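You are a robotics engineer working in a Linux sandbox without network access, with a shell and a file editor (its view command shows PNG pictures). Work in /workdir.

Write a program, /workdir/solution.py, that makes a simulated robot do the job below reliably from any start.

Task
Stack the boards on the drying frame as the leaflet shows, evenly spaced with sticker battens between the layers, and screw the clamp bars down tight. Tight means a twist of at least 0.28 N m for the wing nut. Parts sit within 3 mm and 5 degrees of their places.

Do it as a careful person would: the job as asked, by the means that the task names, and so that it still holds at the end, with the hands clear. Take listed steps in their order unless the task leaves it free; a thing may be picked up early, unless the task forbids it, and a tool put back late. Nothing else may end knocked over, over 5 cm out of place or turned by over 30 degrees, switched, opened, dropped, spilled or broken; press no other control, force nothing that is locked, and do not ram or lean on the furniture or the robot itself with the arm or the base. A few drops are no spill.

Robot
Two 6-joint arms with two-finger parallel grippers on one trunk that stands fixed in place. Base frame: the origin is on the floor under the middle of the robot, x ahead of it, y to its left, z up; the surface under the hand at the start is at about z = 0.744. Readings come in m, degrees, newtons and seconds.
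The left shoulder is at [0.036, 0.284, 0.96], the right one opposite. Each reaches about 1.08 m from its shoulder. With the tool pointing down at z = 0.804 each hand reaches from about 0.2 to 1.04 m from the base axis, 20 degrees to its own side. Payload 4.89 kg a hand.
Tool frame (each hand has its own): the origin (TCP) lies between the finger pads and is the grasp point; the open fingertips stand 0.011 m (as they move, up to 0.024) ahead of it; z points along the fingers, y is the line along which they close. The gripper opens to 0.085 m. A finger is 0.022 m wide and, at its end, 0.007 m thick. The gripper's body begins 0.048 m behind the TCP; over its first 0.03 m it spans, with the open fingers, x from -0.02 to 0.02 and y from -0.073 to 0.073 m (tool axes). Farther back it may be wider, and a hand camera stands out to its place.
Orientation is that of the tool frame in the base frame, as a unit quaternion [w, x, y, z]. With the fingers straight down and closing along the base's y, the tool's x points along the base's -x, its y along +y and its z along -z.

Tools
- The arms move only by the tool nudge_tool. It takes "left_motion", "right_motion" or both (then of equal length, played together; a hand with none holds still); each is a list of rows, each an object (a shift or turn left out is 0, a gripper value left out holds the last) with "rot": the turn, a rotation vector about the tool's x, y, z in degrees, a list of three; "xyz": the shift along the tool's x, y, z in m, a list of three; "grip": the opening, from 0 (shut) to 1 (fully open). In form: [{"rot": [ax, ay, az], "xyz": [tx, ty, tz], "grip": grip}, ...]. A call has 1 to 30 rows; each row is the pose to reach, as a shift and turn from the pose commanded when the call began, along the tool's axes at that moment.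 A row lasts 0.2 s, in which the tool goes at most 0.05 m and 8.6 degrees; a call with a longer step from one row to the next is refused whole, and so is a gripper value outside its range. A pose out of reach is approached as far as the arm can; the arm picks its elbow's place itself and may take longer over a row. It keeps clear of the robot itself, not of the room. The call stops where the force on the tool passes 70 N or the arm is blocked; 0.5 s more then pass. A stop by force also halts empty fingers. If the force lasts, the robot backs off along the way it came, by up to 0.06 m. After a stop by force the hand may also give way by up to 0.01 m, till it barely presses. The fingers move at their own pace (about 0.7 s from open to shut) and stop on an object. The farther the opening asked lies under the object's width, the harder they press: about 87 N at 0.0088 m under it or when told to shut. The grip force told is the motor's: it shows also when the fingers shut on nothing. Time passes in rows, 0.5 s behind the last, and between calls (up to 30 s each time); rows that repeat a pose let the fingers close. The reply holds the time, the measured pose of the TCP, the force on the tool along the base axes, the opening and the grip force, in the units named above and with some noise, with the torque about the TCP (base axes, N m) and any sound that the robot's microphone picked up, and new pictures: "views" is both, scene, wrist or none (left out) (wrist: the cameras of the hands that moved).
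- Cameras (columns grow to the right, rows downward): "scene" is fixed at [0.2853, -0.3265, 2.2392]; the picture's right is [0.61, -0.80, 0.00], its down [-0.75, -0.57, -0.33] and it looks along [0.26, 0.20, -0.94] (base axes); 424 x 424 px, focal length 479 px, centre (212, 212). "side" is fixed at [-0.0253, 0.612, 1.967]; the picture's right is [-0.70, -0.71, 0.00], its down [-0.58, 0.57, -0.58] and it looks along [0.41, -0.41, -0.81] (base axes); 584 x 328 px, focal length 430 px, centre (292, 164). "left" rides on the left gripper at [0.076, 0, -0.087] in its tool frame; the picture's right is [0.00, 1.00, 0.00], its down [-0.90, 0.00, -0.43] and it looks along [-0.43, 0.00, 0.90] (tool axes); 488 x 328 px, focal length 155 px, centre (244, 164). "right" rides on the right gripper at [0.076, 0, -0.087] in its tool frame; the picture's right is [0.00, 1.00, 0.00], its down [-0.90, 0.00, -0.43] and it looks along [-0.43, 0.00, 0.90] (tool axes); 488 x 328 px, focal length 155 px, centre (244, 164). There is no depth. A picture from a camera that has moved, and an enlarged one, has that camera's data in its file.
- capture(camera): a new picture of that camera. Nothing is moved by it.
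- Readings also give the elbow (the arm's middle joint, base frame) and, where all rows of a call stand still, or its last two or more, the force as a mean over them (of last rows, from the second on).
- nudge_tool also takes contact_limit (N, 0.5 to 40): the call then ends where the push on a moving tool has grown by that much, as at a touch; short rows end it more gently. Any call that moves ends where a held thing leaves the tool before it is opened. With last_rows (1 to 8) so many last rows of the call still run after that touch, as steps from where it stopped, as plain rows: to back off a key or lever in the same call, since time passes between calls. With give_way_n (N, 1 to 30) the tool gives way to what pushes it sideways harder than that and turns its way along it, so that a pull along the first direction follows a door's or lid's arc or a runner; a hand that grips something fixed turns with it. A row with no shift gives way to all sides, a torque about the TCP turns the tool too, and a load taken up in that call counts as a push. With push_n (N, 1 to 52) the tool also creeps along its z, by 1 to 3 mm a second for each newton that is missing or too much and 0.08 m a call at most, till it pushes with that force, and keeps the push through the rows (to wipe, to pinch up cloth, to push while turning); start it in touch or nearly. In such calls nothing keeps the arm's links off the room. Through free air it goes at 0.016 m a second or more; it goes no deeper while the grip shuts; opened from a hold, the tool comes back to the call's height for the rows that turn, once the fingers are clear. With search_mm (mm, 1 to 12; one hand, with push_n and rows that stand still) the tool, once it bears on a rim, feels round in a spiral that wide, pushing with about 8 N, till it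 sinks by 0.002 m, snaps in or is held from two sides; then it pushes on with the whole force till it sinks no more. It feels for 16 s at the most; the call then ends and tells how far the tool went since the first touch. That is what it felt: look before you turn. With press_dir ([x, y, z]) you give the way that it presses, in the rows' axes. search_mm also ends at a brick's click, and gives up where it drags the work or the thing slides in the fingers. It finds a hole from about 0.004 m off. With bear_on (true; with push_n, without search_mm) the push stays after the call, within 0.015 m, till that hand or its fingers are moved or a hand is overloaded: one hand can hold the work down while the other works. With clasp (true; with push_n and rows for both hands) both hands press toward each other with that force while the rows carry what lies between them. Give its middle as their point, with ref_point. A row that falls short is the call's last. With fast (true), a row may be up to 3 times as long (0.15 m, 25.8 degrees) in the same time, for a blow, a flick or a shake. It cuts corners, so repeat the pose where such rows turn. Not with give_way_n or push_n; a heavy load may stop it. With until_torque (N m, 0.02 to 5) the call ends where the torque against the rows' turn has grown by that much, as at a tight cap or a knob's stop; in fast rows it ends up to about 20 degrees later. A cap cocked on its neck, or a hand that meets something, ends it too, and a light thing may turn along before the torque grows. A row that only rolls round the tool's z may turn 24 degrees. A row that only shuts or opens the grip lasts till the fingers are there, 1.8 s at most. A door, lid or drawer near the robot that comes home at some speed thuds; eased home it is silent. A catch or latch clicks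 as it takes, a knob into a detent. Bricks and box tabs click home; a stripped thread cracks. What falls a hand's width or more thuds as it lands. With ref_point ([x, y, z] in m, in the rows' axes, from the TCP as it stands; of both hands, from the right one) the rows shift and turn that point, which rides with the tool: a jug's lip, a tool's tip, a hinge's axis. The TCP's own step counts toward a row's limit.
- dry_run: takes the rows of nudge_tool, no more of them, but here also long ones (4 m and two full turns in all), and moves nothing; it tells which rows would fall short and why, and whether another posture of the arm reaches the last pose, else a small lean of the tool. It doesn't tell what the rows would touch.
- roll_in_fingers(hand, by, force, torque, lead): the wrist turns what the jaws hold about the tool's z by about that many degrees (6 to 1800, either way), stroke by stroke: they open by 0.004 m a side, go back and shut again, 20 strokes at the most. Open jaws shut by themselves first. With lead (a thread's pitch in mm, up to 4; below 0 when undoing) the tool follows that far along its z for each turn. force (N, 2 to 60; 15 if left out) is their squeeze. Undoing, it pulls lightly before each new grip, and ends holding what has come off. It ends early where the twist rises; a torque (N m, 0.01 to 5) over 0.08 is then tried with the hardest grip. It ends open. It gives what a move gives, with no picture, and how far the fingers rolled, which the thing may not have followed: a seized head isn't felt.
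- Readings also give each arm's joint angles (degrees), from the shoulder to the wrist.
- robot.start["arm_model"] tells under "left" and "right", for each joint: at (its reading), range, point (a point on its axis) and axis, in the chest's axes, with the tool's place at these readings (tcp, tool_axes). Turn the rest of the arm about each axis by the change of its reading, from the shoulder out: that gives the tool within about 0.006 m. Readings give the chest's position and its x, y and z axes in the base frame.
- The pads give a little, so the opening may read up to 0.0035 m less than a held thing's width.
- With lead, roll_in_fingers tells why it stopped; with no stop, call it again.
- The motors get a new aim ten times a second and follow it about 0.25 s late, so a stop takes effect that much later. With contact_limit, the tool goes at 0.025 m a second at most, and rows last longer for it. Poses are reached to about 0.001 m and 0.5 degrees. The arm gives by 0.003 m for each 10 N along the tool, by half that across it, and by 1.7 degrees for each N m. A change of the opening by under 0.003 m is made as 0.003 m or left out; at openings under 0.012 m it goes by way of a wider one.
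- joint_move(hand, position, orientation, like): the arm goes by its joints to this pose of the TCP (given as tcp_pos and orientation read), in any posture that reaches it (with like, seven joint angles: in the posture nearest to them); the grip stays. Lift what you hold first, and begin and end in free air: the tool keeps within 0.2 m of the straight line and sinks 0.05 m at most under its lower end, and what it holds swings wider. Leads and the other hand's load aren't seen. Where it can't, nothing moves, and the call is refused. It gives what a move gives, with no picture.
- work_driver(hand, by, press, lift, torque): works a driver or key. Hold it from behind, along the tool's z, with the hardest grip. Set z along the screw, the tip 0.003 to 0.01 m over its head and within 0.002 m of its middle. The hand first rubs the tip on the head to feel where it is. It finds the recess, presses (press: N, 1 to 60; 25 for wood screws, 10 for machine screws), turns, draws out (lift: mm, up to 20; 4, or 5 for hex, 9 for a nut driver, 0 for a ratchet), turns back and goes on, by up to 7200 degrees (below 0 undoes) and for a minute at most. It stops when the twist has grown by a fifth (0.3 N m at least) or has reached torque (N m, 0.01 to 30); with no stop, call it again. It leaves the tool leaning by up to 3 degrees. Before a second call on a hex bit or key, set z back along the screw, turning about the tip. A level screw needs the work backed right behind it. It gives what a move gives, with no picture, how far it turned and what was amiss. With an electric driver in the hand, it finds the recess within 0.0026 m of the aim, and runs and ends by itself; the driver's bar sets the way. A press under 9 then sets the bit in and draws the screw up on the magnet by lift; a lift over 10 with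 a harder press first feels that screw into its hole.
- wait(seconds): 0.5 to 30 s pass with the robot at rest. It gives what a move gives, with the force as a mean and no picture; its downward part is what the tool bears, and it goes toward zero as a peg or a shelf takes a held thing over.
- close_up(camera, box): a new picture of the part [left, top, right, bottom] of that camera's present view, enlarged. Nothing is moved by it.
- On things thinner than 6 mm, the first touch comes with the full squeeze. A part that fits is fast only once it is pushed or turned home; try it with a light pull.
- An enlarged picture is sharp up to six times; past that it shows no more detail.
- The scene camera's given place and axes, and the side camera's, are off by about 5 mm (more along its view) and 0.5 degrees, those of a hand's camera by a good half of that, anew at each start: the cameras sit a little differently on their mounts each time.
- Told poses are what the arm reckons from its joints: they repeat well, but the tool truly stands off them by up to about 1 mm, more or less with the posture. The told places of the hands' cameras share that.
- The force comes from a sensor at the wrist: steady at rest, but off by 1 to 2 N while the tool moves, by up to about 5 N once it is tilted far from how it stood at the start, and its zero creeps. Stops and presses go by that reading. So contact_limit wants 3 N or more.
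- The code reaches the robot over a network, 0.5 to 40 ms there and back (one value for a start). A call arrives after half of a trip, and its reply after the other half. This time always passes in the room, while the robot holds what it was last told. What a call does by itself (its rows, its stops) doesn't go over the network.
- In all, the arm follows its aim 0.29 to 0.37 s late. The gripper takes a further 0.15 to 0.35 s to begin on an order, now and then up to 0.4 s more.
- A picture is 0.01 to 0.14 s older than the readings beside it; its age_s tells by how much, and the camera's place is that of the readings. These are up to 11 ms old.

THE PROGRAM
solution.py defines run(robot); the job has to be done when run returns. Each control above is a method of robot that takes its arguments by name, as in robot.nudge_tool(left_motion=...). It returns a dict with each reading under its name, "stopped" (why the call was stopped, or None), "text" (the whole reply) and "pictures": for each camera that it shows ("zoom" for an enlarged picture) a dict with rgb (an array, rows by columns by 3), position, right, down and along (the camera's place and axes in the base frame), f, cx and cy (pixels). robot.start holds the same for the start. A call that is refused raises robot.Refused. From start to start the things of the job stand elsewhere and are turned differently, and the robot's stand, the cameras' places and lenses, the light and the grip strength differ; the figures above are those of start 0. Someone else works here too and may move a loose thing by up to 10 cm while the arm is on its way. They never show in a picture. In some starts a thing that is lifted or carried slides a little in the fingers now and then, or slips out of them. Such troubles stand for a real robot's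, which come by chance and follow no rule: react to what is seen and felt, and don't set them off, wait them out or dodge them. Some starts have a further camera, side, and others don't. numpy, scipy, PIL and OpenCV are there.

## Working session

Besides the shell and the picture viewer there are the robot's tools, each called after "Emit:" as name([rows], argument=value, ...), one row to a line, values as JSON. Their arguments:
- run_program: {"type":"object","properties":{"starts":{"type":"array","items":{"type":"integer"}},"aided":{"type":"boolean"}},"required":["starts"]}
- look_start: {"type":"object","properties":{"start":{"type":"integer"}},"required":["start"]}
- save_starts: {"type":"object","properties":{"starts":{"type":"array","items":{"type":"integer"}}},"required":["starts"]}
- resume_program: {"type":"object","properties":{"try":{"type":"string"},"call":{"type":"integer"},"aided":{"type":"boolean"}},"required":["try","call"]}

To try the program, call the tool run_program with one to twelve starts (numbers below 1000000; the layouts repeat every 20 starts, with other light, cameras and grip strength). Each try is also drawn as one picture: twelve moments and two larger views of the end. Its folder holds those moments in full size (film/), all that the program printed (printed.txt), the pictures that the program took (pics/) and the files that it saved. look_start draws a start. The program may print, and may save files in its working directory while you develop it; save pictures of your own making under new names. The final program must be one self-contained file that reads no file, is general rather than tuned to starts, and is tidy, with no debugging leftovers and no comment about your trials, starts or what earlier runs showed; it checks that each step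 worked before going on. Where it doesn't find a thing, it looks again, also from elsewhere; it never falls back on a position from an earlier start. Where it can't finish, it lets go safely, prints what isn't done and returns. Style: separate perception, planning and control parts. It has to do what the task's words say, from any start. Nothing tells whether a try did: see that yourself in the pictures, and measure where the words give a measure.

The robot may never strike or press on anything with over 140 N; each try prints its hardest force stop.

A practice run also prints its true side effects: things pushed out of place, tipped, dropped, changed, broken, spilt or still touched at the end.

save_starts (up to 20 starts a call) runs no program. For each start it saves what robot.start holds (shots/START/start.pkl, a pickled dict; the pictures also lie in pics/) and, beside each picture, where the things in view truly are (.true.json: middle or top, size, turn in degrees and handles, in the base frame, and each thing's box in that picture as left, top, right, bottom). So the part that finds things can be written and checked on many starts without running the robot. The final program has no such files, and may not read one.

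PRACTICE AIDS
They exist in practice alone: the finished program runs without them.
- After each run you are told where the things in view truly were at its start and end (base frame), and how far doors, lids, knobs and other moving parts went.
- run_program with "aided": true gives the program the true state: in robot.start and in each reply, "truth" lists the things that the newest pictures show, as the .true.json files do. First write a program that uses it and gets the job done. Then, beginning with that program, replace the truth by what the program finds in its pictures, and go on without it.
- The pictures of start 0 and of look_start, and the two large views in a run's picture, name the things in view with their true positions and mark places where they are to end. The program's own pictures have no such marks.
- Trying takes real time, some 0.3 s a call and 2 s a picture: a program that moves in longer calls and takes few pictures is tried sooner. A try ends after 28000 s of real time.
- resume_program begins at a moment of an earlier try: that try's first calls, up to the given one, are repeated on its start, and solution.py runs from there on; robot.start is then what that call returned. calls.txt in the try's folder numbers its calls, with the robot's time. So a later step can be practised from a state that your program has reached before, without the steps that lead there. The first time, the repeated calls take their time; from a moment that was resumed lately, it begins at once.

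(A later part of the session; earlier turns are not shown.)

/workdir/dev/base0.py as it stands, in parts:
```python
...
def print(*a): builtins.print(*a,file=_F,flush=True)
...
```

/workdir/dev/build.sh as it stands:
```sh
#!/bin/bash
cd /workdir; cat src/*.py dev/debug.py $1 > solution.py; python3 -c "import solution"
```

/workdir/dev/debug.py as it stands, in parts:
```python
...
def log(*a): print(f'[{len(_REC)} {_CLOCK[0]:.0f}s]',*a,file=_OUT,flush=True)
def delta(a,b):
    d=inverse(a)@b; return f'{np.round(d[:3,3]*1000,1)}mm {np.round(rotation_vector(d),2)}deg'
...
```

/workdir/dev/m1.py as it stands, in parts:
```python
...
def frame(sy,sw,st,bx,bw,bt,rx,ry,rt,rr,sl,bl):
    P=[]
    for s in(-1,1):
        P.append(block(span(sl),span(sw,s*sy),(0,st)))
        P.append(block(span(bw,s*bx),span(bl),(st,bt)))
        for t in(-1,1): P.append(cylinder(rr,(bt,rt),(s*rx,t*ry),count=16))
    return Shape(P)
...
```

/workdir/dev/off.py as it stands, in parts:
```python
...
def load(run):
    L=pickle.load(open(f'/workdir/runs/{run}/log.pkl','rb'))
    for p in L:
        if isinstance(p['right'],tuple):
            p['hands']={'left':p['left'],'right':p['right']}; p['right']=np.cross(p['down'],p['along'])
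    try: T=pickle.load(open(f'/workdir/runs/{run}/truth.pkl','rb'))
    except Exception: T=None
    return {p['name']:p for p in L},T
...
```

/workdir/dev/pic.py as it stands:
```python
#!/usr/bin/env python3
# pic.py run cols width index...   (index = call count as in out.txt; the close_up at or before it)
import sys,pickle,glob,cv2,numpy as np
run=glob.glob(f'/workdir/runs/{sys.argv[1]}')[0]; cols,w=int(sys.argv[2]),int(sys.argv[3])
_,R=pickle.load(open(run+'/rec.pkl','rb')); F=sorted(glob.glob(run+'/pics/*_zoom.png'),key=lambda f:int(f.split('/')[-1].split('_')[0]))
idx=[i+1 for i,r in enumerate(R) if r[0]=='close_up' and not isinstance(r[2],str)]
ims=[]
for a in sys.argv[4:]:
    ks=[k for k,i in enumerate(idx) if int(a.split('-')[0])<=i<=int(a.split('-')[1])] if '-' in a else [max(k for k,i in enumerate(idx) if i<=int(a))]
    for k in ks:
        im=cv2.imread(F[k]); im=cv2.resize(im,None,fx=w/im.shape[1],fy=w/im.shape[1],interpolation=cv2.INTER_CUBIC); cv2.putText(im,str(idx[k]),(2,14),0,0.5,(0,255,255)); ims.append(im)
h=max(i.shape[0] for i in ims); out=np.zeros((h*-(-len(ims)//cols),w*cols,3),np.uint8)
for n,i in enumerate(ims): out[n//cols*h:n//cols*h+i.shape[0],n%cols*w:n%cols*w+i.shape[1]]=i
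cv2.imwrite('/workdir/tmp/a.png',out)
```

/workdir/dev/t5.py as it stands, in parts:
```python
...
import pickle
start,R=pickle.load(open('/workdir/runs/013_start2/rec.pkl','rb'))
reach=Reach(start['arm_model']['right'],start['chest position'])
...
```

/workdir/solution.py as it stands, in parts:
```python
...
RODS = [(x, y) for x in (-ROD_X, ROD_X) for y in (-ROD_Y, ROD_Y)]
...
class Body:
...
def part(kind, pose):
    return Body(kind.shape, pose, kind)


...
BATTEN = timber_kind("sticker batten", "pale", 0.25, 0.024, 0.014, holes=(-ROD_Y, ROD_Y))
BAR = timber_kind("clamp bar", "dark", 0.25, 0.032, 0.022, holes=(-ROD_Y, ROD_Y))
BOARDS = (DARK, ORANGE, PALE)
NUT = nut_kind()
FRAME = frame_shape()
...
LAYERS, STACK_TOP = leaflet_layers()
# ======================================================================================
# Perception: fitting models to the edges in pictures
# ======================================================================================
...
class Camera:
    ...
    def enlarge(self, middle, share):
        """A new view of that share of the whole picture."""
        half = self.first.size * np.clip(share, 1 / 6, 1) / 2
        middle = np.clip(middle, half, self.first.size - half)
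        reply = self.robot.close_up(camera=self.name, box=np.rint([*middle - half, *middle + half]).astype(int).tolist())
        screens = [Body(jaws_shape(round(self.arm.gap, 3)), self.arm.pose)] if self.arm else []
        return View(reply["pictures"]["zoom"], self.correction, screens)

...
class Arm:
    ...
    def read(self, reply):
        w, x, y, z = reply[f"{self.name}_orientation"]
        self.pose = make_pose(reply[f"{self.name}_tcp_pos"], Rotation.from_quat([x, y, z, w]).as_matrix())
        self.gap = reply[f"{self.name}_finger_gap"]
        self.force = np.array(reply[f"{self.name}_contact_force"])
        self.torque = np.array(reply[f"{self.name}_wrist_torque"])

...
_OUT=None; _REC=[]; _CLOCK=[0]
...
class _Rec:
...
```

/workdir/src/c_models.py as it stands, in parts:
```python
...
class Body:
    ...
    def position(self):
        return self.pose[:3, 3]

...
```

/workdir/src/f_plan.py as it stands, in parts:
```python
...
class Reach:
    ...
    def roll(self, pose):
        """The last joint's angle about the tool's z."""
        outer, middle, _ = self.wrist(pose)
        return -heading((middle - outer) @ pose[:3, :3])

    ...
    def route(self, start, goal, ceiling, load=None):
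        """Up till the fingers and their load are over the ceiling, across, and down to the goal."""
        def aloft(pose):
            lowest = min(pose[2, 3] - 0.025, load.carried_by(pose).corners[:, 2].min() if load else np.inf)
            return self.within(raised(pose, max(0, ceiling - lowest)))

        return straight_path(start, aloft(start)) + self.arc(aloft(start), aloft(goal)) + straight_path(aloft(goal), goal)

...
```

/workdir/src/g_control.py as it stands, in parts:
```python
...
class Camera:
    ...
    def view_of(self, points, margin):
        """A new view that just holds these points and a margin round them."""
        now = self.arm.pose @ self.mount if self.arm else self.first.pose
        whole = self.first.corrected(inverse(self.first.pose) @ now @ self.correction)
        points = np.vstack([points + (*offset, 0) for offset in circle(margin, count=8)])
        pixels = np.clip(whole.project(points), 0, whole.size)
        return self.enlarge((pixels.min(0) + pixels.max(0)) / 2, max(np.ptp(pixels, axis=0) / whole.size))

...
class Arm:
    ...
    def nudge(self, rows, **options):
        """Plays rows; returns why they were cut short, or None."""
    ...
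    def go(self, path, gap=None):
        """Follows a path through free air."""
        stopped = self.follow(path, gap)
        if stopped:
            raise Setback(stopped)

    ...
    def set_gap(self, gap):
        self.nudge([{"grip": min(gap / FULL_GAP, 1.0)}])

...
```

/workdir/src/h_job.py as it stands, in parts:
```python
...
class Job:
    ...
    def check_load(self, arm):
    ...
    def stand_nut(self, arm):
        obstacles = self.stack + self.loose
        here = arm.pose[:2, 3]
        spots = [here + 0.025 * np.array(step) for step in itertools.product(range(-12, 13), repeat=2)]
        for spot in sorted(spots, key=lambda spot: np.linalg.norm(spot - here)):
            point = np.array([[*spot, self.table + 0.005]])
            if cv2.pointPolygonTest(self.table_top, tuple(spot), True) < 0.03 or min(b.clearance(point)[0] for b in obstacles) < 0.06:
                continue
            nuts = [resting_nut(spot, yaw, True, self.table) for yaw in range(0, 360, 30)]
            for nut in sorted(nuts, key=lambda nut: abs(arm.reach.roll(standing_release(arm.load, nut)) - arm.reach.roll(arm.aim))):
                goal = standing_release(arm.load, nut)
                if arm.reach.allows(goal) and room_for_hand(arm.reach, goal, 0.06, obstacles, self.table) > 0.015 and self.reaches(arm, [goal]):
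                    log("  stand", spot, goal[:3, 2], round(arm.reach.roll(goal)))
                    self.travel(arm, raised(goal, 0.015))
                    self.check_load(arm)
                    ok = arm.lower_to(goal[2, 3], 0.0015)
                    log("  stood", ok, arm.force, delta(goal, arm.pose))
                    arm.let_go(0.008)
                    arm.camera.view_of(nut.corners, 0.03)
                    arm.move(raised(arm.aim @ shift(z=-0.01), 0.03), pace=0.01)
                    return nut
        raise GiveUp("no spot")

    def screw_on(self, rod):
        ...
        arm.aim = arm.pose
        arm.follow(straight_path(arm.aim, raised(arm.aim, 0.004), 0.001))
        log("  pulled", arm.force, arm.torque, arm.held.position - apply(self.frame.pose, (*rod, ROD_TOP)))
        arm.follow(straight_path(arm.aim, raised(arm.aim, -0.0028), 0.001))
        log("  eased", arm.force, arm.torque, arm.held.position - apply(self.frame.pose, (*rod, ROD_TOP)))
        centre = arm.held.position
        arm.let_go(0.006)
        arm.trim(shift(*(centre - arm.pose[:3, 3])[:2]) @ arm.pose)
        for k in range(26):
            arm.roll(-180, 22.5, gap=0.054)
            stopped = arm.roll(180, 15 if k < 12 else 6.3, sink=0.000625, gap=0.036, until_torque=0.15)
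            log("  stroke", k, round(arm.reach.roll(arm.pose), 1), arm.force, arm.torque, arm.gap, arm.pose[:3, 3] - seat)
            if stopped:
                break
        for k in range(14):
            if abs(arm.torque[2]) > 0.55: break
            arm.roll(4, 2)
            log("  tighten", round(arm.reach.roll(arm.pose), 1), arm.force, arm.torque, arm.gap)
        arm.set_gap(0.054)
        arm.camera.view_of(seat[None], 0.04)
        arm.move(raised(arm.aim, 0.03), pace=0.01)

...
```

```bash
cd /workdir && cat > dev/replay.py <<'EOF'
#!/usr/bin/env python3
"""replay.py RUN CALL : replays a run with its own solution.py up to a call and saves the job's state to tmp/state.pkl"""
import sys,pickle,glob,cv2,importlib.util,io,gc
class Stop(BaseException): pass
class Replay:
    replaying=True
    class Refused(Exception): pass
    def __init__(s,run,upto=10**9,live=None):
        s.start,s.R=pickle.load(open(run+'/rec.pkl','rb')); s.n=0; s.k=0; s.upto=upto; s.live=live
        if live: s.Refused=live.Refused; s.replaying=False
        s.F=sorted(glob.glob(run+'/pics/*_zoom.png'),key=lambda f:int(f.split('/')[-1].split('_')[0]))
    def __getattr__(s,name):
        def f(**k):
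            if s.n>=min(s.upto,len(s.R)):
                if s.live: return getattr(s.live,name)(**k)
                raise Stop()
            n,_,r=s.R[s.n]; s.n+=1
            assert n==name,(s.n,n,name)
            if isinstance(r,str): raise s.Refused(r)
            if n=='close_up':
                r=dict(r); r['pictures']={'zoom':dict(r['pictures']['zoom'],rgb=cv2.imread(s.F[s.k])[:,:,::-1].copy())}; s.k+=1
            return r
        return f
def replay(run,call,source=None,out=None):
    spec=importlib.util.spec_from_file_location('old',source or run+'/solution.py'); m=importlib.util.module_from_spec(spec); sys.modules['old']=m; spec.loader.exec_module(m)
    m._OUT=out or io.StringIO(); jobs=[]
    init=m.Job.__init__
    def spy(self,robot): jobs.append(self); init(self,robot)
    m.Job.__init__=spy
    try: m._run(m._Rec(Replay(run,call)))
    except Stop: pass
    return m,jobs[0]
if __name__=='__main__':
    run=glob.glob('/workdir/runs/'+sys.argv[1])[0]; call=int(sys.argv[2])
    m,job=replay(run,call)
    S=dict(start=Replay(run).start,frame=job.frame.pose,table=job.table,loose=[(b.kind.name,b.pose) for b in job.loose],stacked=len(job.stacked),
           corr={c.name:c.correction for c in [job.scene]+[a.camera for a in job.arms]},aims={a.name:a.aim for a in job.arms},
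           tints={k.name:v for k,v in job.palette.tints.items()},table_top=job.table_top)
    pickle.dump(S,open('/workdir/tmp/state.pkl','wb')); print(m._OUT.getvalue()[-600:])
EOF
time python3 dev/replay.py 013_start2 486
cat > dev/r1.py <<'EOF'

def _resume_job(robot):
    S=_pickle.load(open('/workdir/tmp/state.pkl','rb')); now=robot.start; robot.start=S['start']
    job=Job(robot); K={k.name:k for k in BOARDS+(BATTEN,BAR,NUT)}
    job.frame=Body(FRAME,S['frame']); job.table=S['table']; job.loose=[part(K[n],p) for n,p in S['loose']]
    job.stacked=[s for l in LAYERS for s in l][:S['stacked']]; job.table_top=S['table_top']
    for c in [job.scene]+[a.camera for a in job.arms]: c.correction=S['corr'][c.name]
    for a in job.arms: a.read(now); a.aim=S['aims'][a.name]
    for k in job.palette.tints: job.palette.tints[k]=S['tints'][k.name]
    return job
def _run(robot):
    job=_resume_job(robot)
    for rod in RODS[:2]:
        job.screw_on(rod)
EOF
sed -i 's/obstacles, self.table) > 0.015 and self.reaches/obstacles, self.table) > 0.01 and self.reaches/' src/h_job.py && dev/build.sh dev/r1.py
```

```text
]mm [0.02 0.42 0.05]deg gap 0.0321
[478 712s]   entry True [-0.1  0.  -0.2] [-0.02 -0.01  0.01]
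[479 712s]   load 1.0 [0.2 0.  0.2]mm [ 0.02  0.14 -0.01]deg gap 0.0321
[480 714s]   down True [-1.1 -0.4  1. ] [ 0.06 -0.17  0.01] [-0.1 -0.1 -2.2]mm [-0.02  0.14 -0.  ]deg
[481 715s]   seat True [-1.2 -0.7  1.2] [ 0.1  -0.18  0.02] [0.  0.1 0.1]mm [-0.02  0.14 -0.  ]deg
[486 722s]   frame 0.91 [-0.1 -0.   0. ]mm [ 0.    0.   -0.05]deg
[486 722s]   RESULT 0.96 [-0.6 -0.4  0. ]mm [0.   0.   0.09]deg
[486 722s]   RESULT 0.94 [-0.5  0.2  0. ]mm [0.   0.   0.09]deg
[486 722s] NUT (-0.11, -0.105) right

real	0m41.625s
user	1m10.915s
sys	0m0.676s
```

Emit:
resume_program(try="013_start2", call=486)

```text
start 2: the program crashed; ended at 742 s after 14 calls; force stops 0; side effects: none; picture: runs/014_start2/film.png
truly, at the start (base frame, m): drying frame middle [0.667, -0.024, 0.819], turned -91.0 degrees; dark board middle [0.476, 0.349, 0.749], turned -95.0 degrees; dark board middle [0.779, 0.31, 0.749], turned -91.0 degrees; dark board middle [0.458, -0.443, 0.749], turned -93.0 degrees; sticker batten middle [0.603, -0.374, 0.747], turned 86.0 degrees; sticker batten middle [0.675, -0.35, 0.747], turned -92.0 degrees; orange board middle [0.554, 0.375, 0.749], turned 92.0 degrees; orange board middle [0.696, 0.301, 0.749], turned -95.0 degrees; orange board middle [0.931, 0.332, 0.749], turned -93.0 degrees; sticker batten middle [0.724, -0.38, 0.747], turned -89.0 degrees; sticker batten middle [0.772, -0.393, 0.747], turned -92.0 degrees; pale board middle [0.624, 0.295, 0.749], turned -90.0 degrees; pale board middle [0.843, 0.277, 0.749], turned -89.0 degrees; pale board middle [0.53, -0.409, 0.749], turned -87.0 degrees; clamp bar middle [0.824, -0.39, 0.751], turned -92.0 degrees; clamp bar middle [0.881, -0.351, 0.751], turned -91.0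 degrees
truly, at the end (base frame, m): drying frame middle [0.667, -0.024, 0.819], turned -91.0 degrees; dark board middle [0.605, -0.023, 0.795], turned -91.0 degrees; dark board middle [0.667, -0.024, 0.795], turned -91.0 degrees; dark board middle [0.73, -0.026, 0.795], turned -91.0 degrees; sticker batten middle [0.67, 0.087, 0.811], turned 179.0 degrees; sticker batten middle [0.666, -0.134, 0.811], turned 179.0 degrees; orange board middle [0.606, -0.024, 0.827], turned 89.0 degrees; orange board middle [0.669, -0.024, 0.827], turned -91.0 degrees; orange board middle [0.731, -0.026, 0.827], turned -91.0 degrees; sticker batten middle [0.665, -0.135, 0.843], turned -1.0 degrees; sticker batten middle [0.67, 0.086, 0.843], turned -1.0 degrees; pale board middle [0.667, -0.024, 0.859], turned -91.0 degrees; pale board middle [0.605, -0.023, 0.859], turned -91.0 degrees; pale board middle [0.729, -0.026, 0.859], turned -91.0 degrees; clamp bar middle [0.67, 0.086, 0.879], turned -1.0 degrees; clamp bar middle [0.666, -0.134, 0.879], turned 179.0 degrees
Traceback (most recent call last):
  File "solution.py", line 1460, in run
    try: _run(_Rec(robot))
         ~~~~^^^^^^^^^^^^^
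  File "solution.py", line 1479, in _run
    job.screw_on(rod)
    ~~~~~~~~~~~~^^^^^
  File "solution.py", line 1363, in screw_on
    nut = self.stand_nut(arm)
  File "solution.py", line 1340, in stand_nut
    self.travel(arm, raised(goal, 0.015))
    ~~~~~~~~~~~^^^^^^^^^^^^^^^^^^^^^^^^^^
  File "solution.py", line 1092, in travel
    arm.go(arm.reach.route(arm.aim, goal, self.ceiling, arm.load), gap)
    ~~~~~~^^^^^^^^^^^^^^^^^^^^^^^^^^^^^^^^^^^^^^^^^^^^^^^^^^^^^^^^^^^^^
  File "solution.py", line 1009, in go
    stopped = self.follow(path, gap)
  File "solution.py", line 1002, in follow
    stopped = self.nudge(rows + rows[-1:], **options)
  File "solution.py", line 979, in nudge
    raise Dropped(lost)
<run_path>.Dropped: the wing nut slipped out of the fingers
```

```bash
cd /workdir && cat runs/014_start2/out.txt; tail -16 runs/014_start2/calls.txt; python3 - <<'EOF'
import pickle
_,R=pickle.load(open('runs/014_start2/rec.pkl','rb'))
n,k,r=R[-1]
print(len(k['right_motion'])); print(r['text'])
EOF
python3 dev/pic.py 014_start2 3 480 1-14
```

```text
[0 0s] NUT (-0.11, -0.105) right
[3 724s]   nut [0.87, 0.84] False [ 0.4841 -0.2029  0.7486] 0.97 [-0.   0.1 -0. ]mm [ 0.19 -0.    2.94]deg
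[4 724s]   nut grasp 1.29 0.0037 88
[6 729s]   still there 0.94 [-0.2 -0.6  0.1]mm [0. 0. 0.]deg
[10 736s]   load 0.99 [-0.8 -0.4  0.4]mm [-0.43 -0.04 -2.36]deg gap 0.042
[12 737s]   load 0.95 [0.1 0.2 0.2]mm [0.02 0.04 0.39]deg gap 0.042
[13 737s]   stand [ 0.4808 -0.2377] [ 0.4031  0.7669 -0.4994] 95
[14 742s]     ~ stopped in row 20 (right hand): the held thing left the tool; the commanded pose is now the measured one
[14 742s] Traceback (most recent call last):
  File "solution.py", line 1460, in run
    try: _run(_Rec(robot))
         ~~~~^^^^^^^^^^^^^
  File "solution.py", line 1479, in _run
    job.screw_on(rod)
    ~~~~~~~~~~~~^^^^^
  File "solution.py", line 1363, in screw_on
    nut = self.stand_nut(arm)
  File "solution.py", line 1340, in stand_nut
    self.travel(arm, raised(goal, 0.015))
    ~~~~~~~~~~~^^^^^^^^^^^^^^^^^^^^^^^^^^
  File "solution.py", line 1092, in travel
    arm.go(arm.reach.route(arm.aim, goal, self.ceiling, arm.load), gap)
    ~~~~~~^^^^^^^^^^^^^^^^^^^^^^^^^^^^^^^^^^^^^^^^^^^^^^^^^^^^^^^^^^^^^
  File "solution.py", line 1009, in go
    stopped = self.follow(path, gap)
  File "solution.py", line 1002, in follow
    stopped = self.nudge(rows + rows[-1:], **options)
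  File "solution.py", line 979, in nudge
    raise Dropped(lost)
<run_path>.Dropped: the wing nut slipped out of the fingers

[14 742s] END real 15 cpu 1
485 721.8 s nudge_tool
486 721.8 s close_up
487 724.5 s nudge_tool
488 724.5 s close_up
489 724.8 s close_up
490 724.9 s dry_run
491 729.3 s nudge_tool
492 729.3 s close_up
493 732.6 s nudge_tool
494 733.8 s nudge_tool
495 735.8 s nudge_tool
496 735.8 s close_up
497 737.4 s nudge_tool
498 737.5 s close_up
499 737.5 s dry_run
500 741.9 s nudge_tool
20
clock: 741.9
left_tcp_pos: [0.2996, 0.7995, 1.1501]
left_orientation: [-0.001, -0.001, 1.0, 0.001]
left_contact_force: [0.2, -0.1, 1.1]
left_wrist_torque: [-0.02, 0.03, 0.03]
left_finger_gap: 0.0849
left_gripper_force: 0.0
left_joint angles: [-75.0, -8.6, 0.0, 96.9, 88.4, 90.1, -74.9]
left_elbow: [0.0501, 0.3568, 1.38]
right_tcp_pos: [0.4807, -0.2424, 0.7788]
right_orientation: [-0.264, 0.748, 0.437, 0.424]
right_contact_force: [-1.6, -0.5, -0.4]
right_wrist_torque: [0.15, -0.1, -0.09]
right_finger_gap: 0.036
right_gripper_force: 0.1
right_joint angles: [-25.9, 42.0, 0.0, 151.3, 196.5, 30.1, 95.2]
right_elbow: [0.3189, -0.538, 1.2761]
right joints allow a turn about the tool's z of: [80.0, -270.0]
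chest position: [-0.0001, 0.0001, 0.9601]
chest axes: [[1.0, 0.0, 0.0002], [0.0, 1.0, -0.0001], [-0.0002, 0.0001, 1.0]]
stopped in row 20 (right hand): the held thing left the tool; the commanded pose is now the measured one
```

View /workdir/runs/014_start2/film.png

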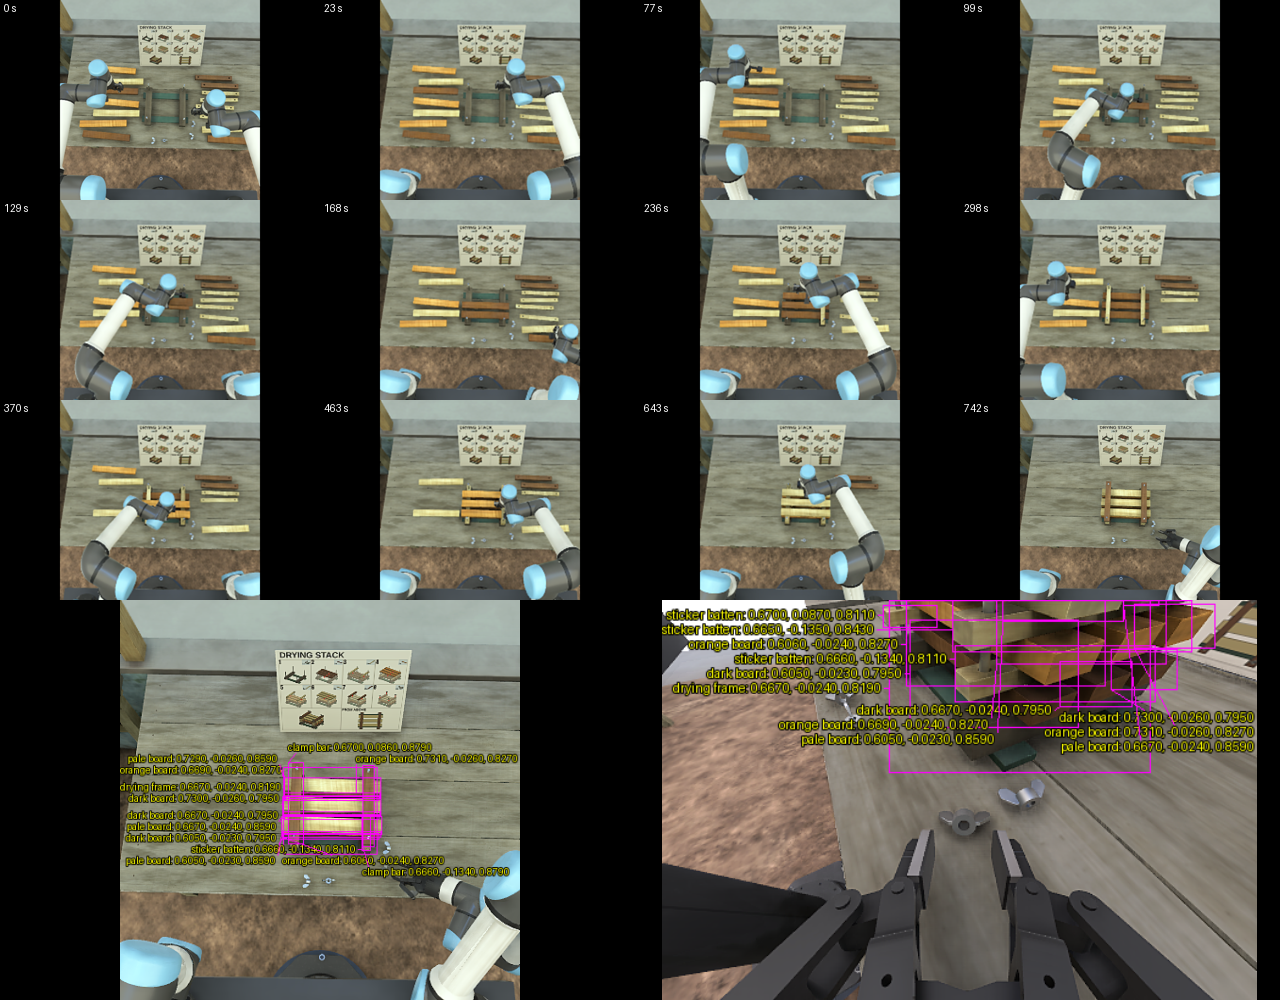

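View /workdir/tmp/a.png

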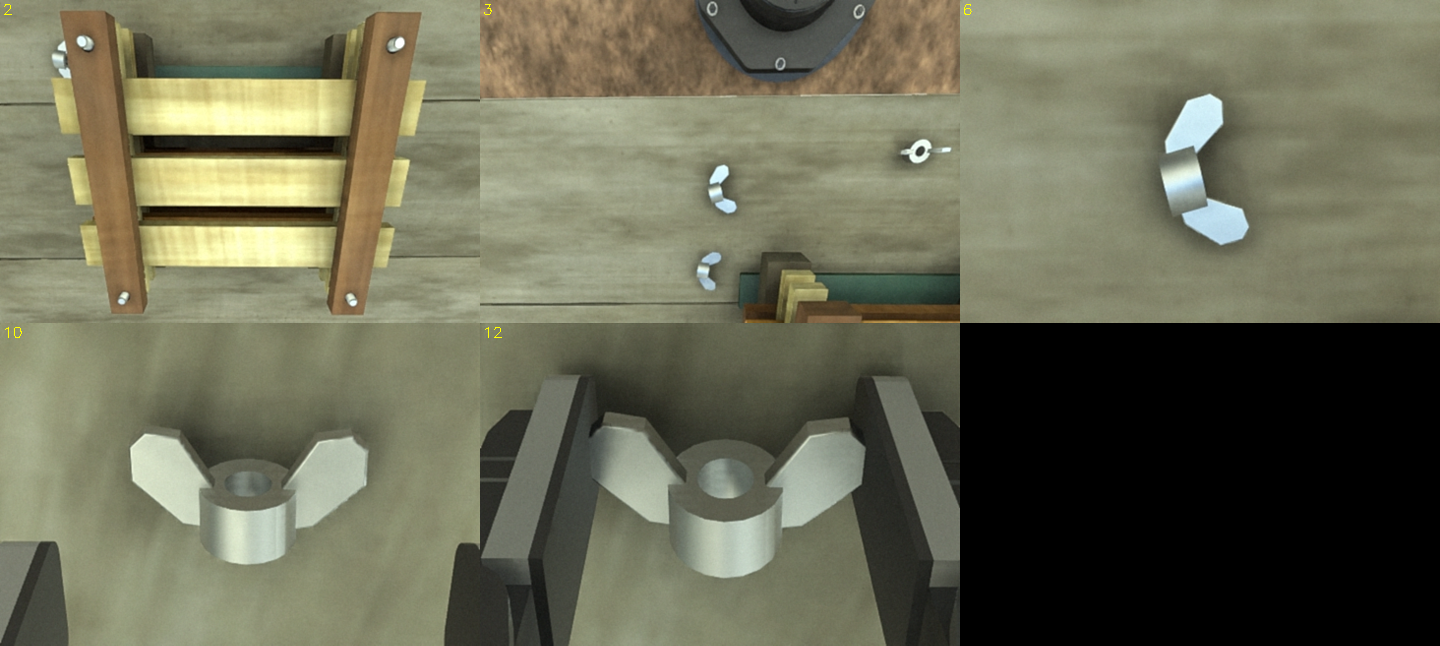

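```bash
cd /workdir && sed -i 's/^ims=\[\]/F=F[-len(idx):]; ims=[]/' dev/pic.py && python3 - <<'EOF'
s=open('/workdir/dev/r1.py').read()
i=s.index('def _run')
open('/workdir/dev/resume.py','w').write(s[:i])
EOF
cat > dev/r1.py <<'EOF'
def _run(robot):
    job=_resume_job(robot)
    def travel(arm, goal, gap=None):
        path=arm.reach.route(arm.aim, goal, job.ceiling, arm.load)
        if not arm.load: return arm.go(path,gap)
        first=arm.load.pose
        for i in range(0,len(path),3):
            arm.go(path[i:i+3]); job.check_load(arm); log('total',delta(first,arm.load.pose),_REC[-1][2].get('right_gripper_force'),_REC[-2][2].get('right_gripper_force'))
    job.travel=travel
    for rod in RODS[:2]:
        job.screw_on(rod)
EOF
dev/build.sh "dev/resume.py dev/r1.py"
```

```text
(no output)
```

Emit:
resume_program(try="013_start2", call=486)

```text
start 2: the program crashed; ended at 934 s after 128 calls; force stops 0; side effects: dr clamp is still touched; picture: runs/015_start2/film.png
truly, at the start (base frame, m): drying frame middle [0.667, -0.024, 0.819], turned -91.0 degrees; dark board middle [0.476, 0.349, 0.749], turned -95.0 degrees; dark board middle [0.779, 0.31, 0.749], turned -91.0 degrees; dark board middle [0.458, -0.443, 0.749], turned -93.0 degrees; sticker batten middle [0.603, -0.374, 0.747], turned 86.0 degrees; sticker batten middle [0.675, -0.35, 0.747], turned -92.0 degrees; orange board middle [0.554, 0.375, 0.749], turned 92.0 degrees; orange board middle [0.696, 0.301, 0.749], turned -95.0 degrees; orange board middle [0.931, 0.332, 0.749], turned -93.0 degrees; sticker batten middle [0.724, -0.38, 0.747], turned -89.0 degrees; sticker batten middle [0.772, -0.393, 0.747], turned -92.0 degrees; pale board middle [0.624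, 0.295, 0.749], turned -90.0 degrees; pale board middle [0.843, 0.277, 0.749], turned -89.0 degrees; pale board middle [0.53, -0.409, 0.749], turned -87.0 degrees; clamp bar middle [0.824, -0.39, 0.751], turned -92.0 degrees; clamp bar middle [0.881, -0.351, 0.751], turned -91.0 degrees
truly, at the end (base frame, m): drying frame middle [0.667, -0.023, 0.819], turned -91.0 degrees; dark board middle [0.605, -0.022, 0.795], turned -91.0 degrees; dark board middle [0.667, -0.023, 0.795], turned -91.0 degrees; dark board middle [0.73, -0.025, 0.795], turned -91.0 degrees; sticker batten middle [0.67, 0.087, 0.811], turned 179.0 degrees; sticker batten middle [0.666, -0.133, 0.811], turned 179.0 degrees; orange board middle [0.605, -0.024, 0.827], turned 89.0 degrees; orange board middle [0.668, -0.023, 0.827], turned -91.0 degrees; orange board middle [0.73, -0.025, 0.826], turned -91.0 degrees; sticker batten middle [0.665, -0.134, 0.843], turned -1.0 degrees; sticker batten middle [0.67, 0.087, 0.843], turned -1.0 degrees; pale board middle [0.667, -0.024, 0.859], turned -91.0 degrees; pale board middle [0.605, -0.023, 0.86], turned -91.0 degrees; pale board middle [0.729, -0.024, 0.858], turned -91.0 degrees; clamp bar middle [0.67, 0.087, 0.88], turned -1.0 degrees; clamp bar middle [0.666, -0.133, 0.879], turned 179.0 degrees
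Traceback (most recent call last):
  File "solution.py", line 1460, in run
    try: _run(_Rec(robot))
         ~~~~^^^^^^^^^^^^^
  File "solution.py", line 1486, in _run
    job.screw_on(rod)
    ~~~~~~~~~~~~^^^^^
  File "solution.py", line 1357, in screw_on
    self.pick(arm, nut, self.plan_nut_grasp(arm, nut, self.stack + [b for b in self.loose if b is not nut]))
    ~~~~~~~~~^^^^^^^^^^^^^^^^^^^^^^^^^^^^^^^^^^^^^^^^^^^^^^^^^^^^^^^^^^^^^^^^^^^^^^^^^^^^^^^^^^^^^^^^^^^^^^^
  File "solution.py", line 1231, in pick
    raise Setback(f"the {body.kind.name} is no longer where it was")
<run_path>.Setback: the wing nut is no longer where it was
```

```bash
cd /workdir && cat runs/015_start2/out.txt | cut -c1-200 | head -130; python3 dev/pic.py 015_start2 5 300 1-128
```

```text
[0 0s] NUT (-0.11, -0.105) right
[3 724s]   nut [0.87, 0.83] False [ 0.4837 -0.2026  0.7486] 0.97 [-0.  0. -0.]mm [-0.13  0.    4.06]deg
[4 724s]   nut grasp 1.29 0.0027 88
[6 729s]   still there 0.86 [-1.  -0.7  0.1]mm [0. 0. 0.]deg
[11 736s]   load 0.96 [-0.6 -0.6 -0.2]mm [-0.12  0.21 -3.48]deg gap 0.042
[13 738s]   load 0.96 [ 0.   0.1 -0.1]mm [-0.32 -0.16 -0.29]deg gap 0.042
[14 738s]   stand [ 0.4811 -0.237 ] [ 0.3748  0.7804 -0.5004] 92
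[16 740s]   load 0.96 [ 0.3  0.2 -0.1]mm [ 0.21 -0.02  0.33]deg gap 0.042
[16 740s] total [ 0.3  0.2 -0.1]mm [ 0.21 -0.02  0.33]deg None 44.3
[18 741s]   load 0.96 [-0.8 -0.1  0.3]mm [0.08 0.04 0.33]deg gap 0.042
[18 741s] total [-0.4  0.1  0.2]mm [0.29 0.02 0.66]deg None 44.3
[20 742s]   load 0.94 [ 0.7 -0.  -0.7]mm [-0.32 -0.84 -0.49]deg gap 0.042
[20 742s] total [ 0.3  0.1 -0.5]mm [-0.02 -0.82  0.18]deg None 44.3
[22 744s]   load 0.99 [ 0.4  0.1 -0.2]mm [ 0.14 -0.18 -0.07]deg gap 0.042
[22 744s] total [ 0.7  0.3 -0.7]mm [ 0.12 -1.    0.11]deg None 44.4
[24 745s]   load 0.99 [-0.4  0.1  0.6]mm [0.08 0.03 0.06]deg gap 0.042
[24 745s] total [ 0.3  0.4 -0.1]mm [ 0.21 -0.97  0.17]deg None 44.4
[26 747s]   load 0.86 [ 0.1 -0.1 -0.2]mm [ 0.39 -0.33  0.24]deg gap 0.042
[26 747s] total [ 0.3  0.3 -0.3]mm [ 0.59 -1.29  0.41]deg None 44.7
[28 748s]   load 0.82 [ 0.2  0.2 -0.1]mm [ 0.12 -0.04  0.19]deg gap 0.042
[28 748s] total [ 0.6  0.5 -0.4]mm [ 0.71 -1.34  0.61]deg None 44.7
[29 748s]   load 0.84 [-0.3 -0.   0.4]mm [-0.16  0.1  -0.36]deg gap 0.042
[30 751s]   stood True [-2.  -0.5  2.9] [ 1.2  3.  -0.2]mm [-0.2   0.08  0.07]deg
[37 758s]   nut [0.79, 0.67] True [ 0.4788 -0.2408  0.7396] 0.99 [-0.1  0.1  0. ]mm [0.   0.   0.13]deg
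[38 758s]   nut grasp 0.14 0.03 -42
[40 766s]   still there 0.95 [-0.6  0.2  0.4]mm [0. 0. 0.]deg
[45 772s]   load 0.95 [-0.4  0.5  0.9]mm [-0.01 -0.91  0.12]deg gap 0.042
[47 774s]   load 0.97 [-0.   0.1 -0.2]mm [ 0.2  -0.06 -0.02]deg gap 0.042
[49 775s]   load 0.97 [-0.1 -0.1  0.6]mm [ 0.05 -0.05  0.2 ]deg gap 0.042
[49 775s] total [-0.1 -0.1  0.6]mm [ 0.05 -0.05  0.2 ]deg None 44.1
[51 776s]   load 1.0 [ 0.2 -0.1 -0.3]mm [-0.09  0.04 -0.08]deg gap 0.042
[51 776s] total [ 0.2 -0.2  0.3]mm [-0.04 -0.01  0.12]deg None 44.9
[53 778s]   load 0.96 [ 0.2  0.1 -0.1]mm [0.27 0.01 0.03]deg gap 0.042
[53 778s] total [ 0.3 -0.1  0.2]mm [0.22 0.01 0.14]deg None 44.4
[55 779s]   load 0.99 [-0.3  0.   0.2]mm [-0.18 -0.06  0.15]deg gap 0.042
[55 779s] total [ 0.1 -0.1  0.3]mm [ 0.04 -0.06  0.29]deg None 44.0
[57 781s]   load 0.98 [ 0.3 -0.3  0.2]mm [ 0.03 -0.33  0.09]deg gap 0.042
[57 781s] total [ 0.3 -0.4  0.5]mm [ 0.07 -0.39  0.38]deg None 44.2
[59 782s]   load 0.98 [-0.  -0.1 -0. ]mm [-0.07  0.08 -0.1 ]deg gap 0.042
[59 782s] total [ 0.3 -0.5  0.5]mm [ 0.01 -0.31  0.28]deg None 44.3
[60 782s]   frame 0.75 [ 0.8 -0.4  0. ]mm [0.   0.   0.05]deg
[62 783s]   load 0.97 [ 0.1  0.1 -0.6]mm [0.14 0.1  0.11]deg gap 0.042
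[62 783s] total [ 0.1  0.1 -0.6]mm [0.14 0.1  0.11]deg None 43.8
[64 785s]   load 1.0 [-0.   0.1  0.7]mm [-0.15  0.33  0.06]deg gap 0.042
[64 785s] total [0.1 0.2 0.2]mm [-0.01  0.43  0.17]deg None 43.8
[66 786s]   load 0.98 [-0.2 -0.1 -0.2]mm [-0.08 -0.39 -0.17]deg gap 0.042
[66 786s] total [-0.   0.1 -0.1]mm [-0.09  0.05 -0.  ]deg None 44.1
[67 786s]   load 0.99 [ 0.  -0.   0.1]mm [-0.08  0.06  0.01]deg gap 0.042
[70 790s]     ~ stopped in row 8 (right hand): touch
[71 792s]     ~ stopped in row 4 (right hand): touch
[72 793s]     ~ stopped in row 4 (right hand): touch
[73 794s]     ~ stopped in row 4 (right hand): touch
[73 794s]   on rod False [-0.8 -0.6  1.8] [-0.0002 -0.0004 -0.0017]
[74 801s]   started [-1.2 -4.   4.5] [ 0.05 -0.11  0.05] [ 0.0002 -0.0004 -0.0027]
[75 803s]   pulled [ 0.3 -3.4 -3.3] [ 0.03 -0.19  0.05] [ 0.0002 -0.0004 -0.0026]
[76 804s]   eased [-0.2 -3.6  0.3] [ 0.01 -0.14  0.03] [ 0.0002 -0.0004 -0.0026]
[80 813s]   stroke 0 89.4 [-4.1  2.1  2.8] [-0.05 -0.21  0.03] 0.042 [0.0005 0.0014 0.0364]
[82 820s]   stroke 1 89.1 [-4.3  2.5  1.9] [-0.02 -0.23  0.03] 0.042 [0.0006 0.001  0.0353]
[84 826s]   stroke 2 89.4 [-3.5  2.1  2. ] [ 0.   -0.16  0.03] 0.042 [0.0004 0.0014 0.0347]
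[86 833s]   stroke 3 89.4 [-1.1  2.   1.6] [ 0.23 -0.15  0.04] 0.042 [0.0003 0.0013 0.0344]
[88 839s]   stroke 4 89.4 [-4.5  2.2  2.9] [ 0.02 -0.2   0.05] 0.042 [0.0005 0.0013 0.034 ]
[90 846s]   stroke 5 89.5 [-4.3  1.4  2.2] [ 0.26 -0.25  0.03] 0.042 [0.0002 0.0014 0.0334]
[92 853s]   stroke 6 89.4 [-1.4  2.8  2.1] [ 0.17 -0.24  0.04] 0.042 [0.0007 0.0013 0.0323]
[94 860s]   stroke 7 89.5 [-3.4  4.8  2.2] [-0.05 -0.18  0.03] 0.042 [0.0006 0.0017 0.032 ]
[96 866s]   stroke 8 89.4 [-3.9  4.8  1.9] [ 0.21 -0.26  0.04] 0.042 [0.0002 0.0018 0.0317]
[98 874s]   stroke 9 89.5 [-3.6  2.4  2.1] [ 0.01 -0.2   0.04] 0.042 [0.0006 0.0014 0.0307]
[100 881s]   stroke 10 89.2 [-4.   2.8  2.1] [-0.06 -0.21  0.04] 0.042 [0.0007 0.0012 0.0302]
[102 889s]   stroke 11 89.2 [-3.3  2.1  3. ] [-0.03 -0.13  0.04] 0.042 [0.0006 0.0013 0.03  ]
[104 901s]   stroke 12 89.3 [-0.9  2.8  1.8] [ 0.16 -0.22  0.08] 0.042 [0.0006 0.0012 0.0292]
[106 912s]     ~ stopped in row 24 (right hand): the torque grew by the amount asked; the commanded pose is now the measured one
[106 912s]   stroke 13 36.7 [-0.9  0.   2.1] [ 0.05 -0.13 -0.07] 0.042 [-0.      0.0009  0.0289]
[107 912s]   tighten 40.3 [-1.1  0.2  2. ] [-0.01 -0.2   0.09] 0.042
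[108 914s]   tighten 44.1 [-0.9 -0.1  2.3] [ 0.03 -0.17  0.12] 0.042
[109 915s]   tighten 48.1 [-0.7  0.1  2.1] [ 0.   -0.14  0.09] 0.042
[110 916s]   tighten 52.5 [-0.9 -0.3  1.9] [ 0.06 -0.16  0.1 ] 0.042
[111 917s]   tighten 56.2 [-0.9 -0.1  2. ] [ 0.02 -0.19  0.08] 0.042
[112 918s]   tighten 60.4 [-1.1  0.   2. ] [ 0.04 -0.2   0.1 ] 0.042
[113 919s]   tighten 64.2 [-0.6 -0.1  2.1] [ 0.02 -0.16  0.09] 0.042
[114 920s]   tighten 68.2 [-0.4  0.   1.7] [ 0.06 -0.13  0.09] 0.042
[115 921s]   tighten 72.4 [-0.4 -0.4  2. ] [ 0.21 -0.2   0.1 ] 0.042
[116 922s]   tighten 76.2 [-0.9 -0.5  2.3] [ 0.11 -0.17  0.07] 0.042
[117 923s]   tighten 80.4 [-0.7 -0.2  2.1] [ 0.   -0.14  0.11] 0.042
[118 924s]   tighten 83.1 [-0.6 -0.2  2.1] [ 0.02 -0.16  0.8 ] 0.042
[121 926s] NUT (-0.11, 0.105) right
[125 930s]   nut [0.84] False [ 0.5567 -0.2165  0.7486] 0.95 [-0.  -0.2 -0. ]mm [-0.19  0.01  1.67]deg
[126 930s]   nut grasp 17.14 -0.0138 109
[128 934s]   still there 0.0 [0. 0. 0.]mm [0. 0. 0.]deg
[128 934s] Traceback (most recent call last):
  File "solution.py", line 1460, in run
    try: _run(_Rec(robot))
         ~~~~^^^^^^^^^^^^^
  File "solution.py", line 1486, in _run
    job.screw_on(rod)
    ~~~~~~~~~~~~^^^^^
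  File "solution.py", line 1357, in screw_on
    self.pick(arm, nut, self.plan_nut_grasp(arm, nut, self.stack + [b for b in self.loose if b is not nut]))
    ~~~~~~~~~^^^^^^^^^^^^^^^^^^^^^^^^^^^^^^^^^^^^^^^^^^^^^^^^^^^^^^^^^^^^^^^^^^^^^^^^^^^^^^^^^^^^^^^^^^^^^^^
  File "solution.py", line 1231, in pick
    raise Setback(f"the {body.kind.name} is no longer where it was")
<run_path>.Setback: the wing nut is no longer where it was

[128 934s] END real 287 cpu 3
```

View /workdir/tmp/a.png

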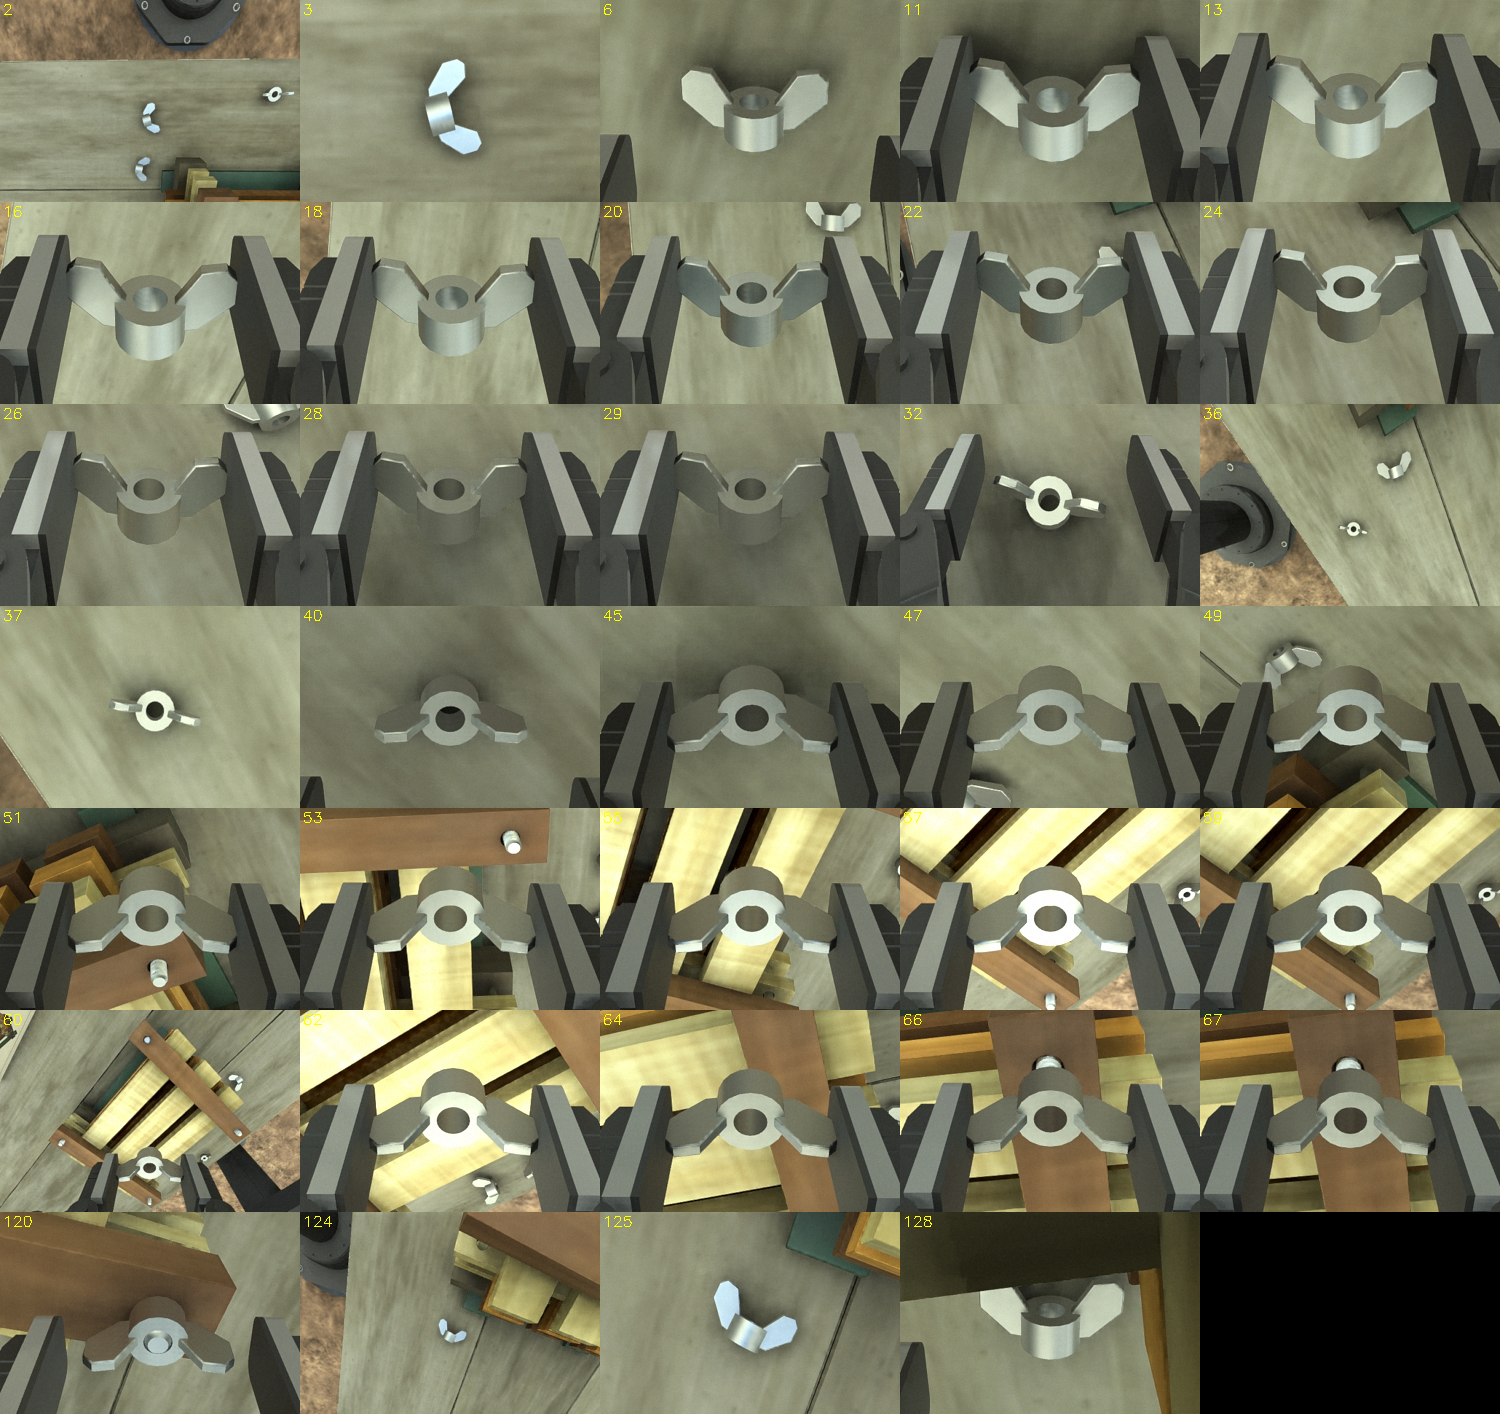

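```bash
cd /workdir && python3 - <<'EOF'
s=open('src/h_job.py').read()
a=s.index("        for k in range(26):"); b=s.index("        arm.set_gap(0.054)")
s=s[:a]+"        self.finish(arm, seat)\n"+s[b:]
open('src/h_job.py','w').write(s)
EOF
cat > dev/r1.py <<'EOF'
def _run(robot):
    job=_resume_job(robot)
    job.loose=[b for b in job.loose if b.position[1]>-0.1]
    n=[0]
    def finish(arm,seat):
        n[0]+=1
        def sh(t): log("  ",t, round(arm.reach.roll(arm.pose), 1), arm.force, arm.torque, arm.gap, arm.pose[:3, 3] - seat)
        for k in range(11):
            arm.roll(-180, 22.5, gap=0.052)
            stopped = arm.roll(180, 22.5, sink=0.000625, gap=0.036, until_torque=0.25)
            sh(f'stroke {k}')
        done=False
        for k in range(6):
            arm.roll(-180, 22.5, gap=0.052); arm.set_gap(0.036)
            if n[0]==1:
                for j in range(30):
                    arm.roll(6,6,sink=0.000625/30); sh('step')
                    if arm.torque[2]>0.22: done=True; break
            else:
                for j in range(3):
                    r=robot.roll_in_fingers(hand=arm.name,by=60,force=25,torque=0.45,lead=1.25); arm.read(r); arm.aim=arm.pose; sh('rif')
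                    arm.camera.view_of(seat[None], 0.04)
                    if 'twist' in r['text'] and j==2: done=True
            if done: break
        arm.set_gap(0.036)
        for j in range(3): arm.nudge([{},{},{}]); sh('rest')
        for j in range(12):
            arm.roll(0.5,1); sh('more')
            if n[0]==1 and arm.torque[2]>0.7: break
        job.scene.view_of(job.frame.corners,0.02)
    job.finish=finish
    for rod in RODS[:2]:
        job.screw_on(rod)
EOF
dev/build.sh "dev/resume.py dev/r1.py"
```

```text
(no output)
```

Emit:
resume_program(try="013_start2", call=486)

```text
start 2: the program ran to its end; ended at 1190 s after 233 calls; force stops 0; side effects: none; picture: runs/016_start2/film.png
truly, at the start (base frame, m): drying frame middle [0.667, -0.024, 0.819], turned -91.0 degrees; dark board middle [0.476, 0.349, 0.749], turned -95.0 degrees; dark board middle [0.779, 0.31, 0.749], turned -91.0 degrees; dark board middle [0.458, -0.443, 0.749], turned -93.0 degrees; sticker batten middle [0.603, -0.374, 0.747], turned 86.0 degrees; sticker batten middle [0.675, -0.35, 0.747], turned -92.0 degrees; orange board middle [0.554, 0.375, 0.749], turned 92.0 degrees; orange board middle [0.696, 0.301, 0.749], turned -95.0 degrees; orange board middle [0.931, 0.332, 0.749], turned -93.0 degrees; sticker batten middle [0.724, -0.38, 0.747], turned -89.0 degrees; sticker batten middle [0.772, -0.393, 0.747], turned -92.0 degrees; pale board middle [0.624, 0.295, 0.749], turned -90.0 degrees; pale board middle [0.843, 0.277, 0.749], turned -89.0 degrees; pale board middle [0.53, -0.409, 0.749], turned -87.0 degrees; clamp bar middle [0.824, -0.39, 0.751], turned -92.0 degrees; clamp bar middle [0.881, -0.351, 0.751], turned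 -91.0 degrees
truly, at the end (base frame, m): drying frame middle [0.667, -0.024, 0.819], turned -91.0 degrees; dark board middle [0.605, -0.023, 0.795], turned -91.0 degrees; dark board middle [0.667, -0.024, 0.795], turned -91.0 degrees; dark board middle [0.73, -0.026, 0.795], turned -91.0 degrees; sticker batten middle [0.671, 0.087, 0.811], turned 179.0 degrees; sticker batten middle [0.666, -0.133, 0.811], turned 178.0 degrees; orange board middle [0.605, -0.024, 0.827], turned 89.0 degrees; orange board middle [0.668, -0.023, 0.827], turned -91.0 degrees; orange board middle [0.73, -0.025, 0.826], turned -92.0 degrees; sticker batten middle [0.664, -0.134, 0.843], turned -1.0 degrees; sticker batten middle [0.671, 0.087, 0.843], turned -1.0 degrees; pale board middle [0.667, -0.023, 0.859], turned -92.0 degrees; pale board middle [0.605, -0.022, 0.859], turned -92.0 degrees; pale board middle [0.729, -0.025, 0.858], turned -92.0 degrees; clamp bar middle [0.671, 0.087, 0.879], turned -1.0 degrees; clamp bar middle [0.666, -0.133, 0.884], turned 179.0 degrees
```

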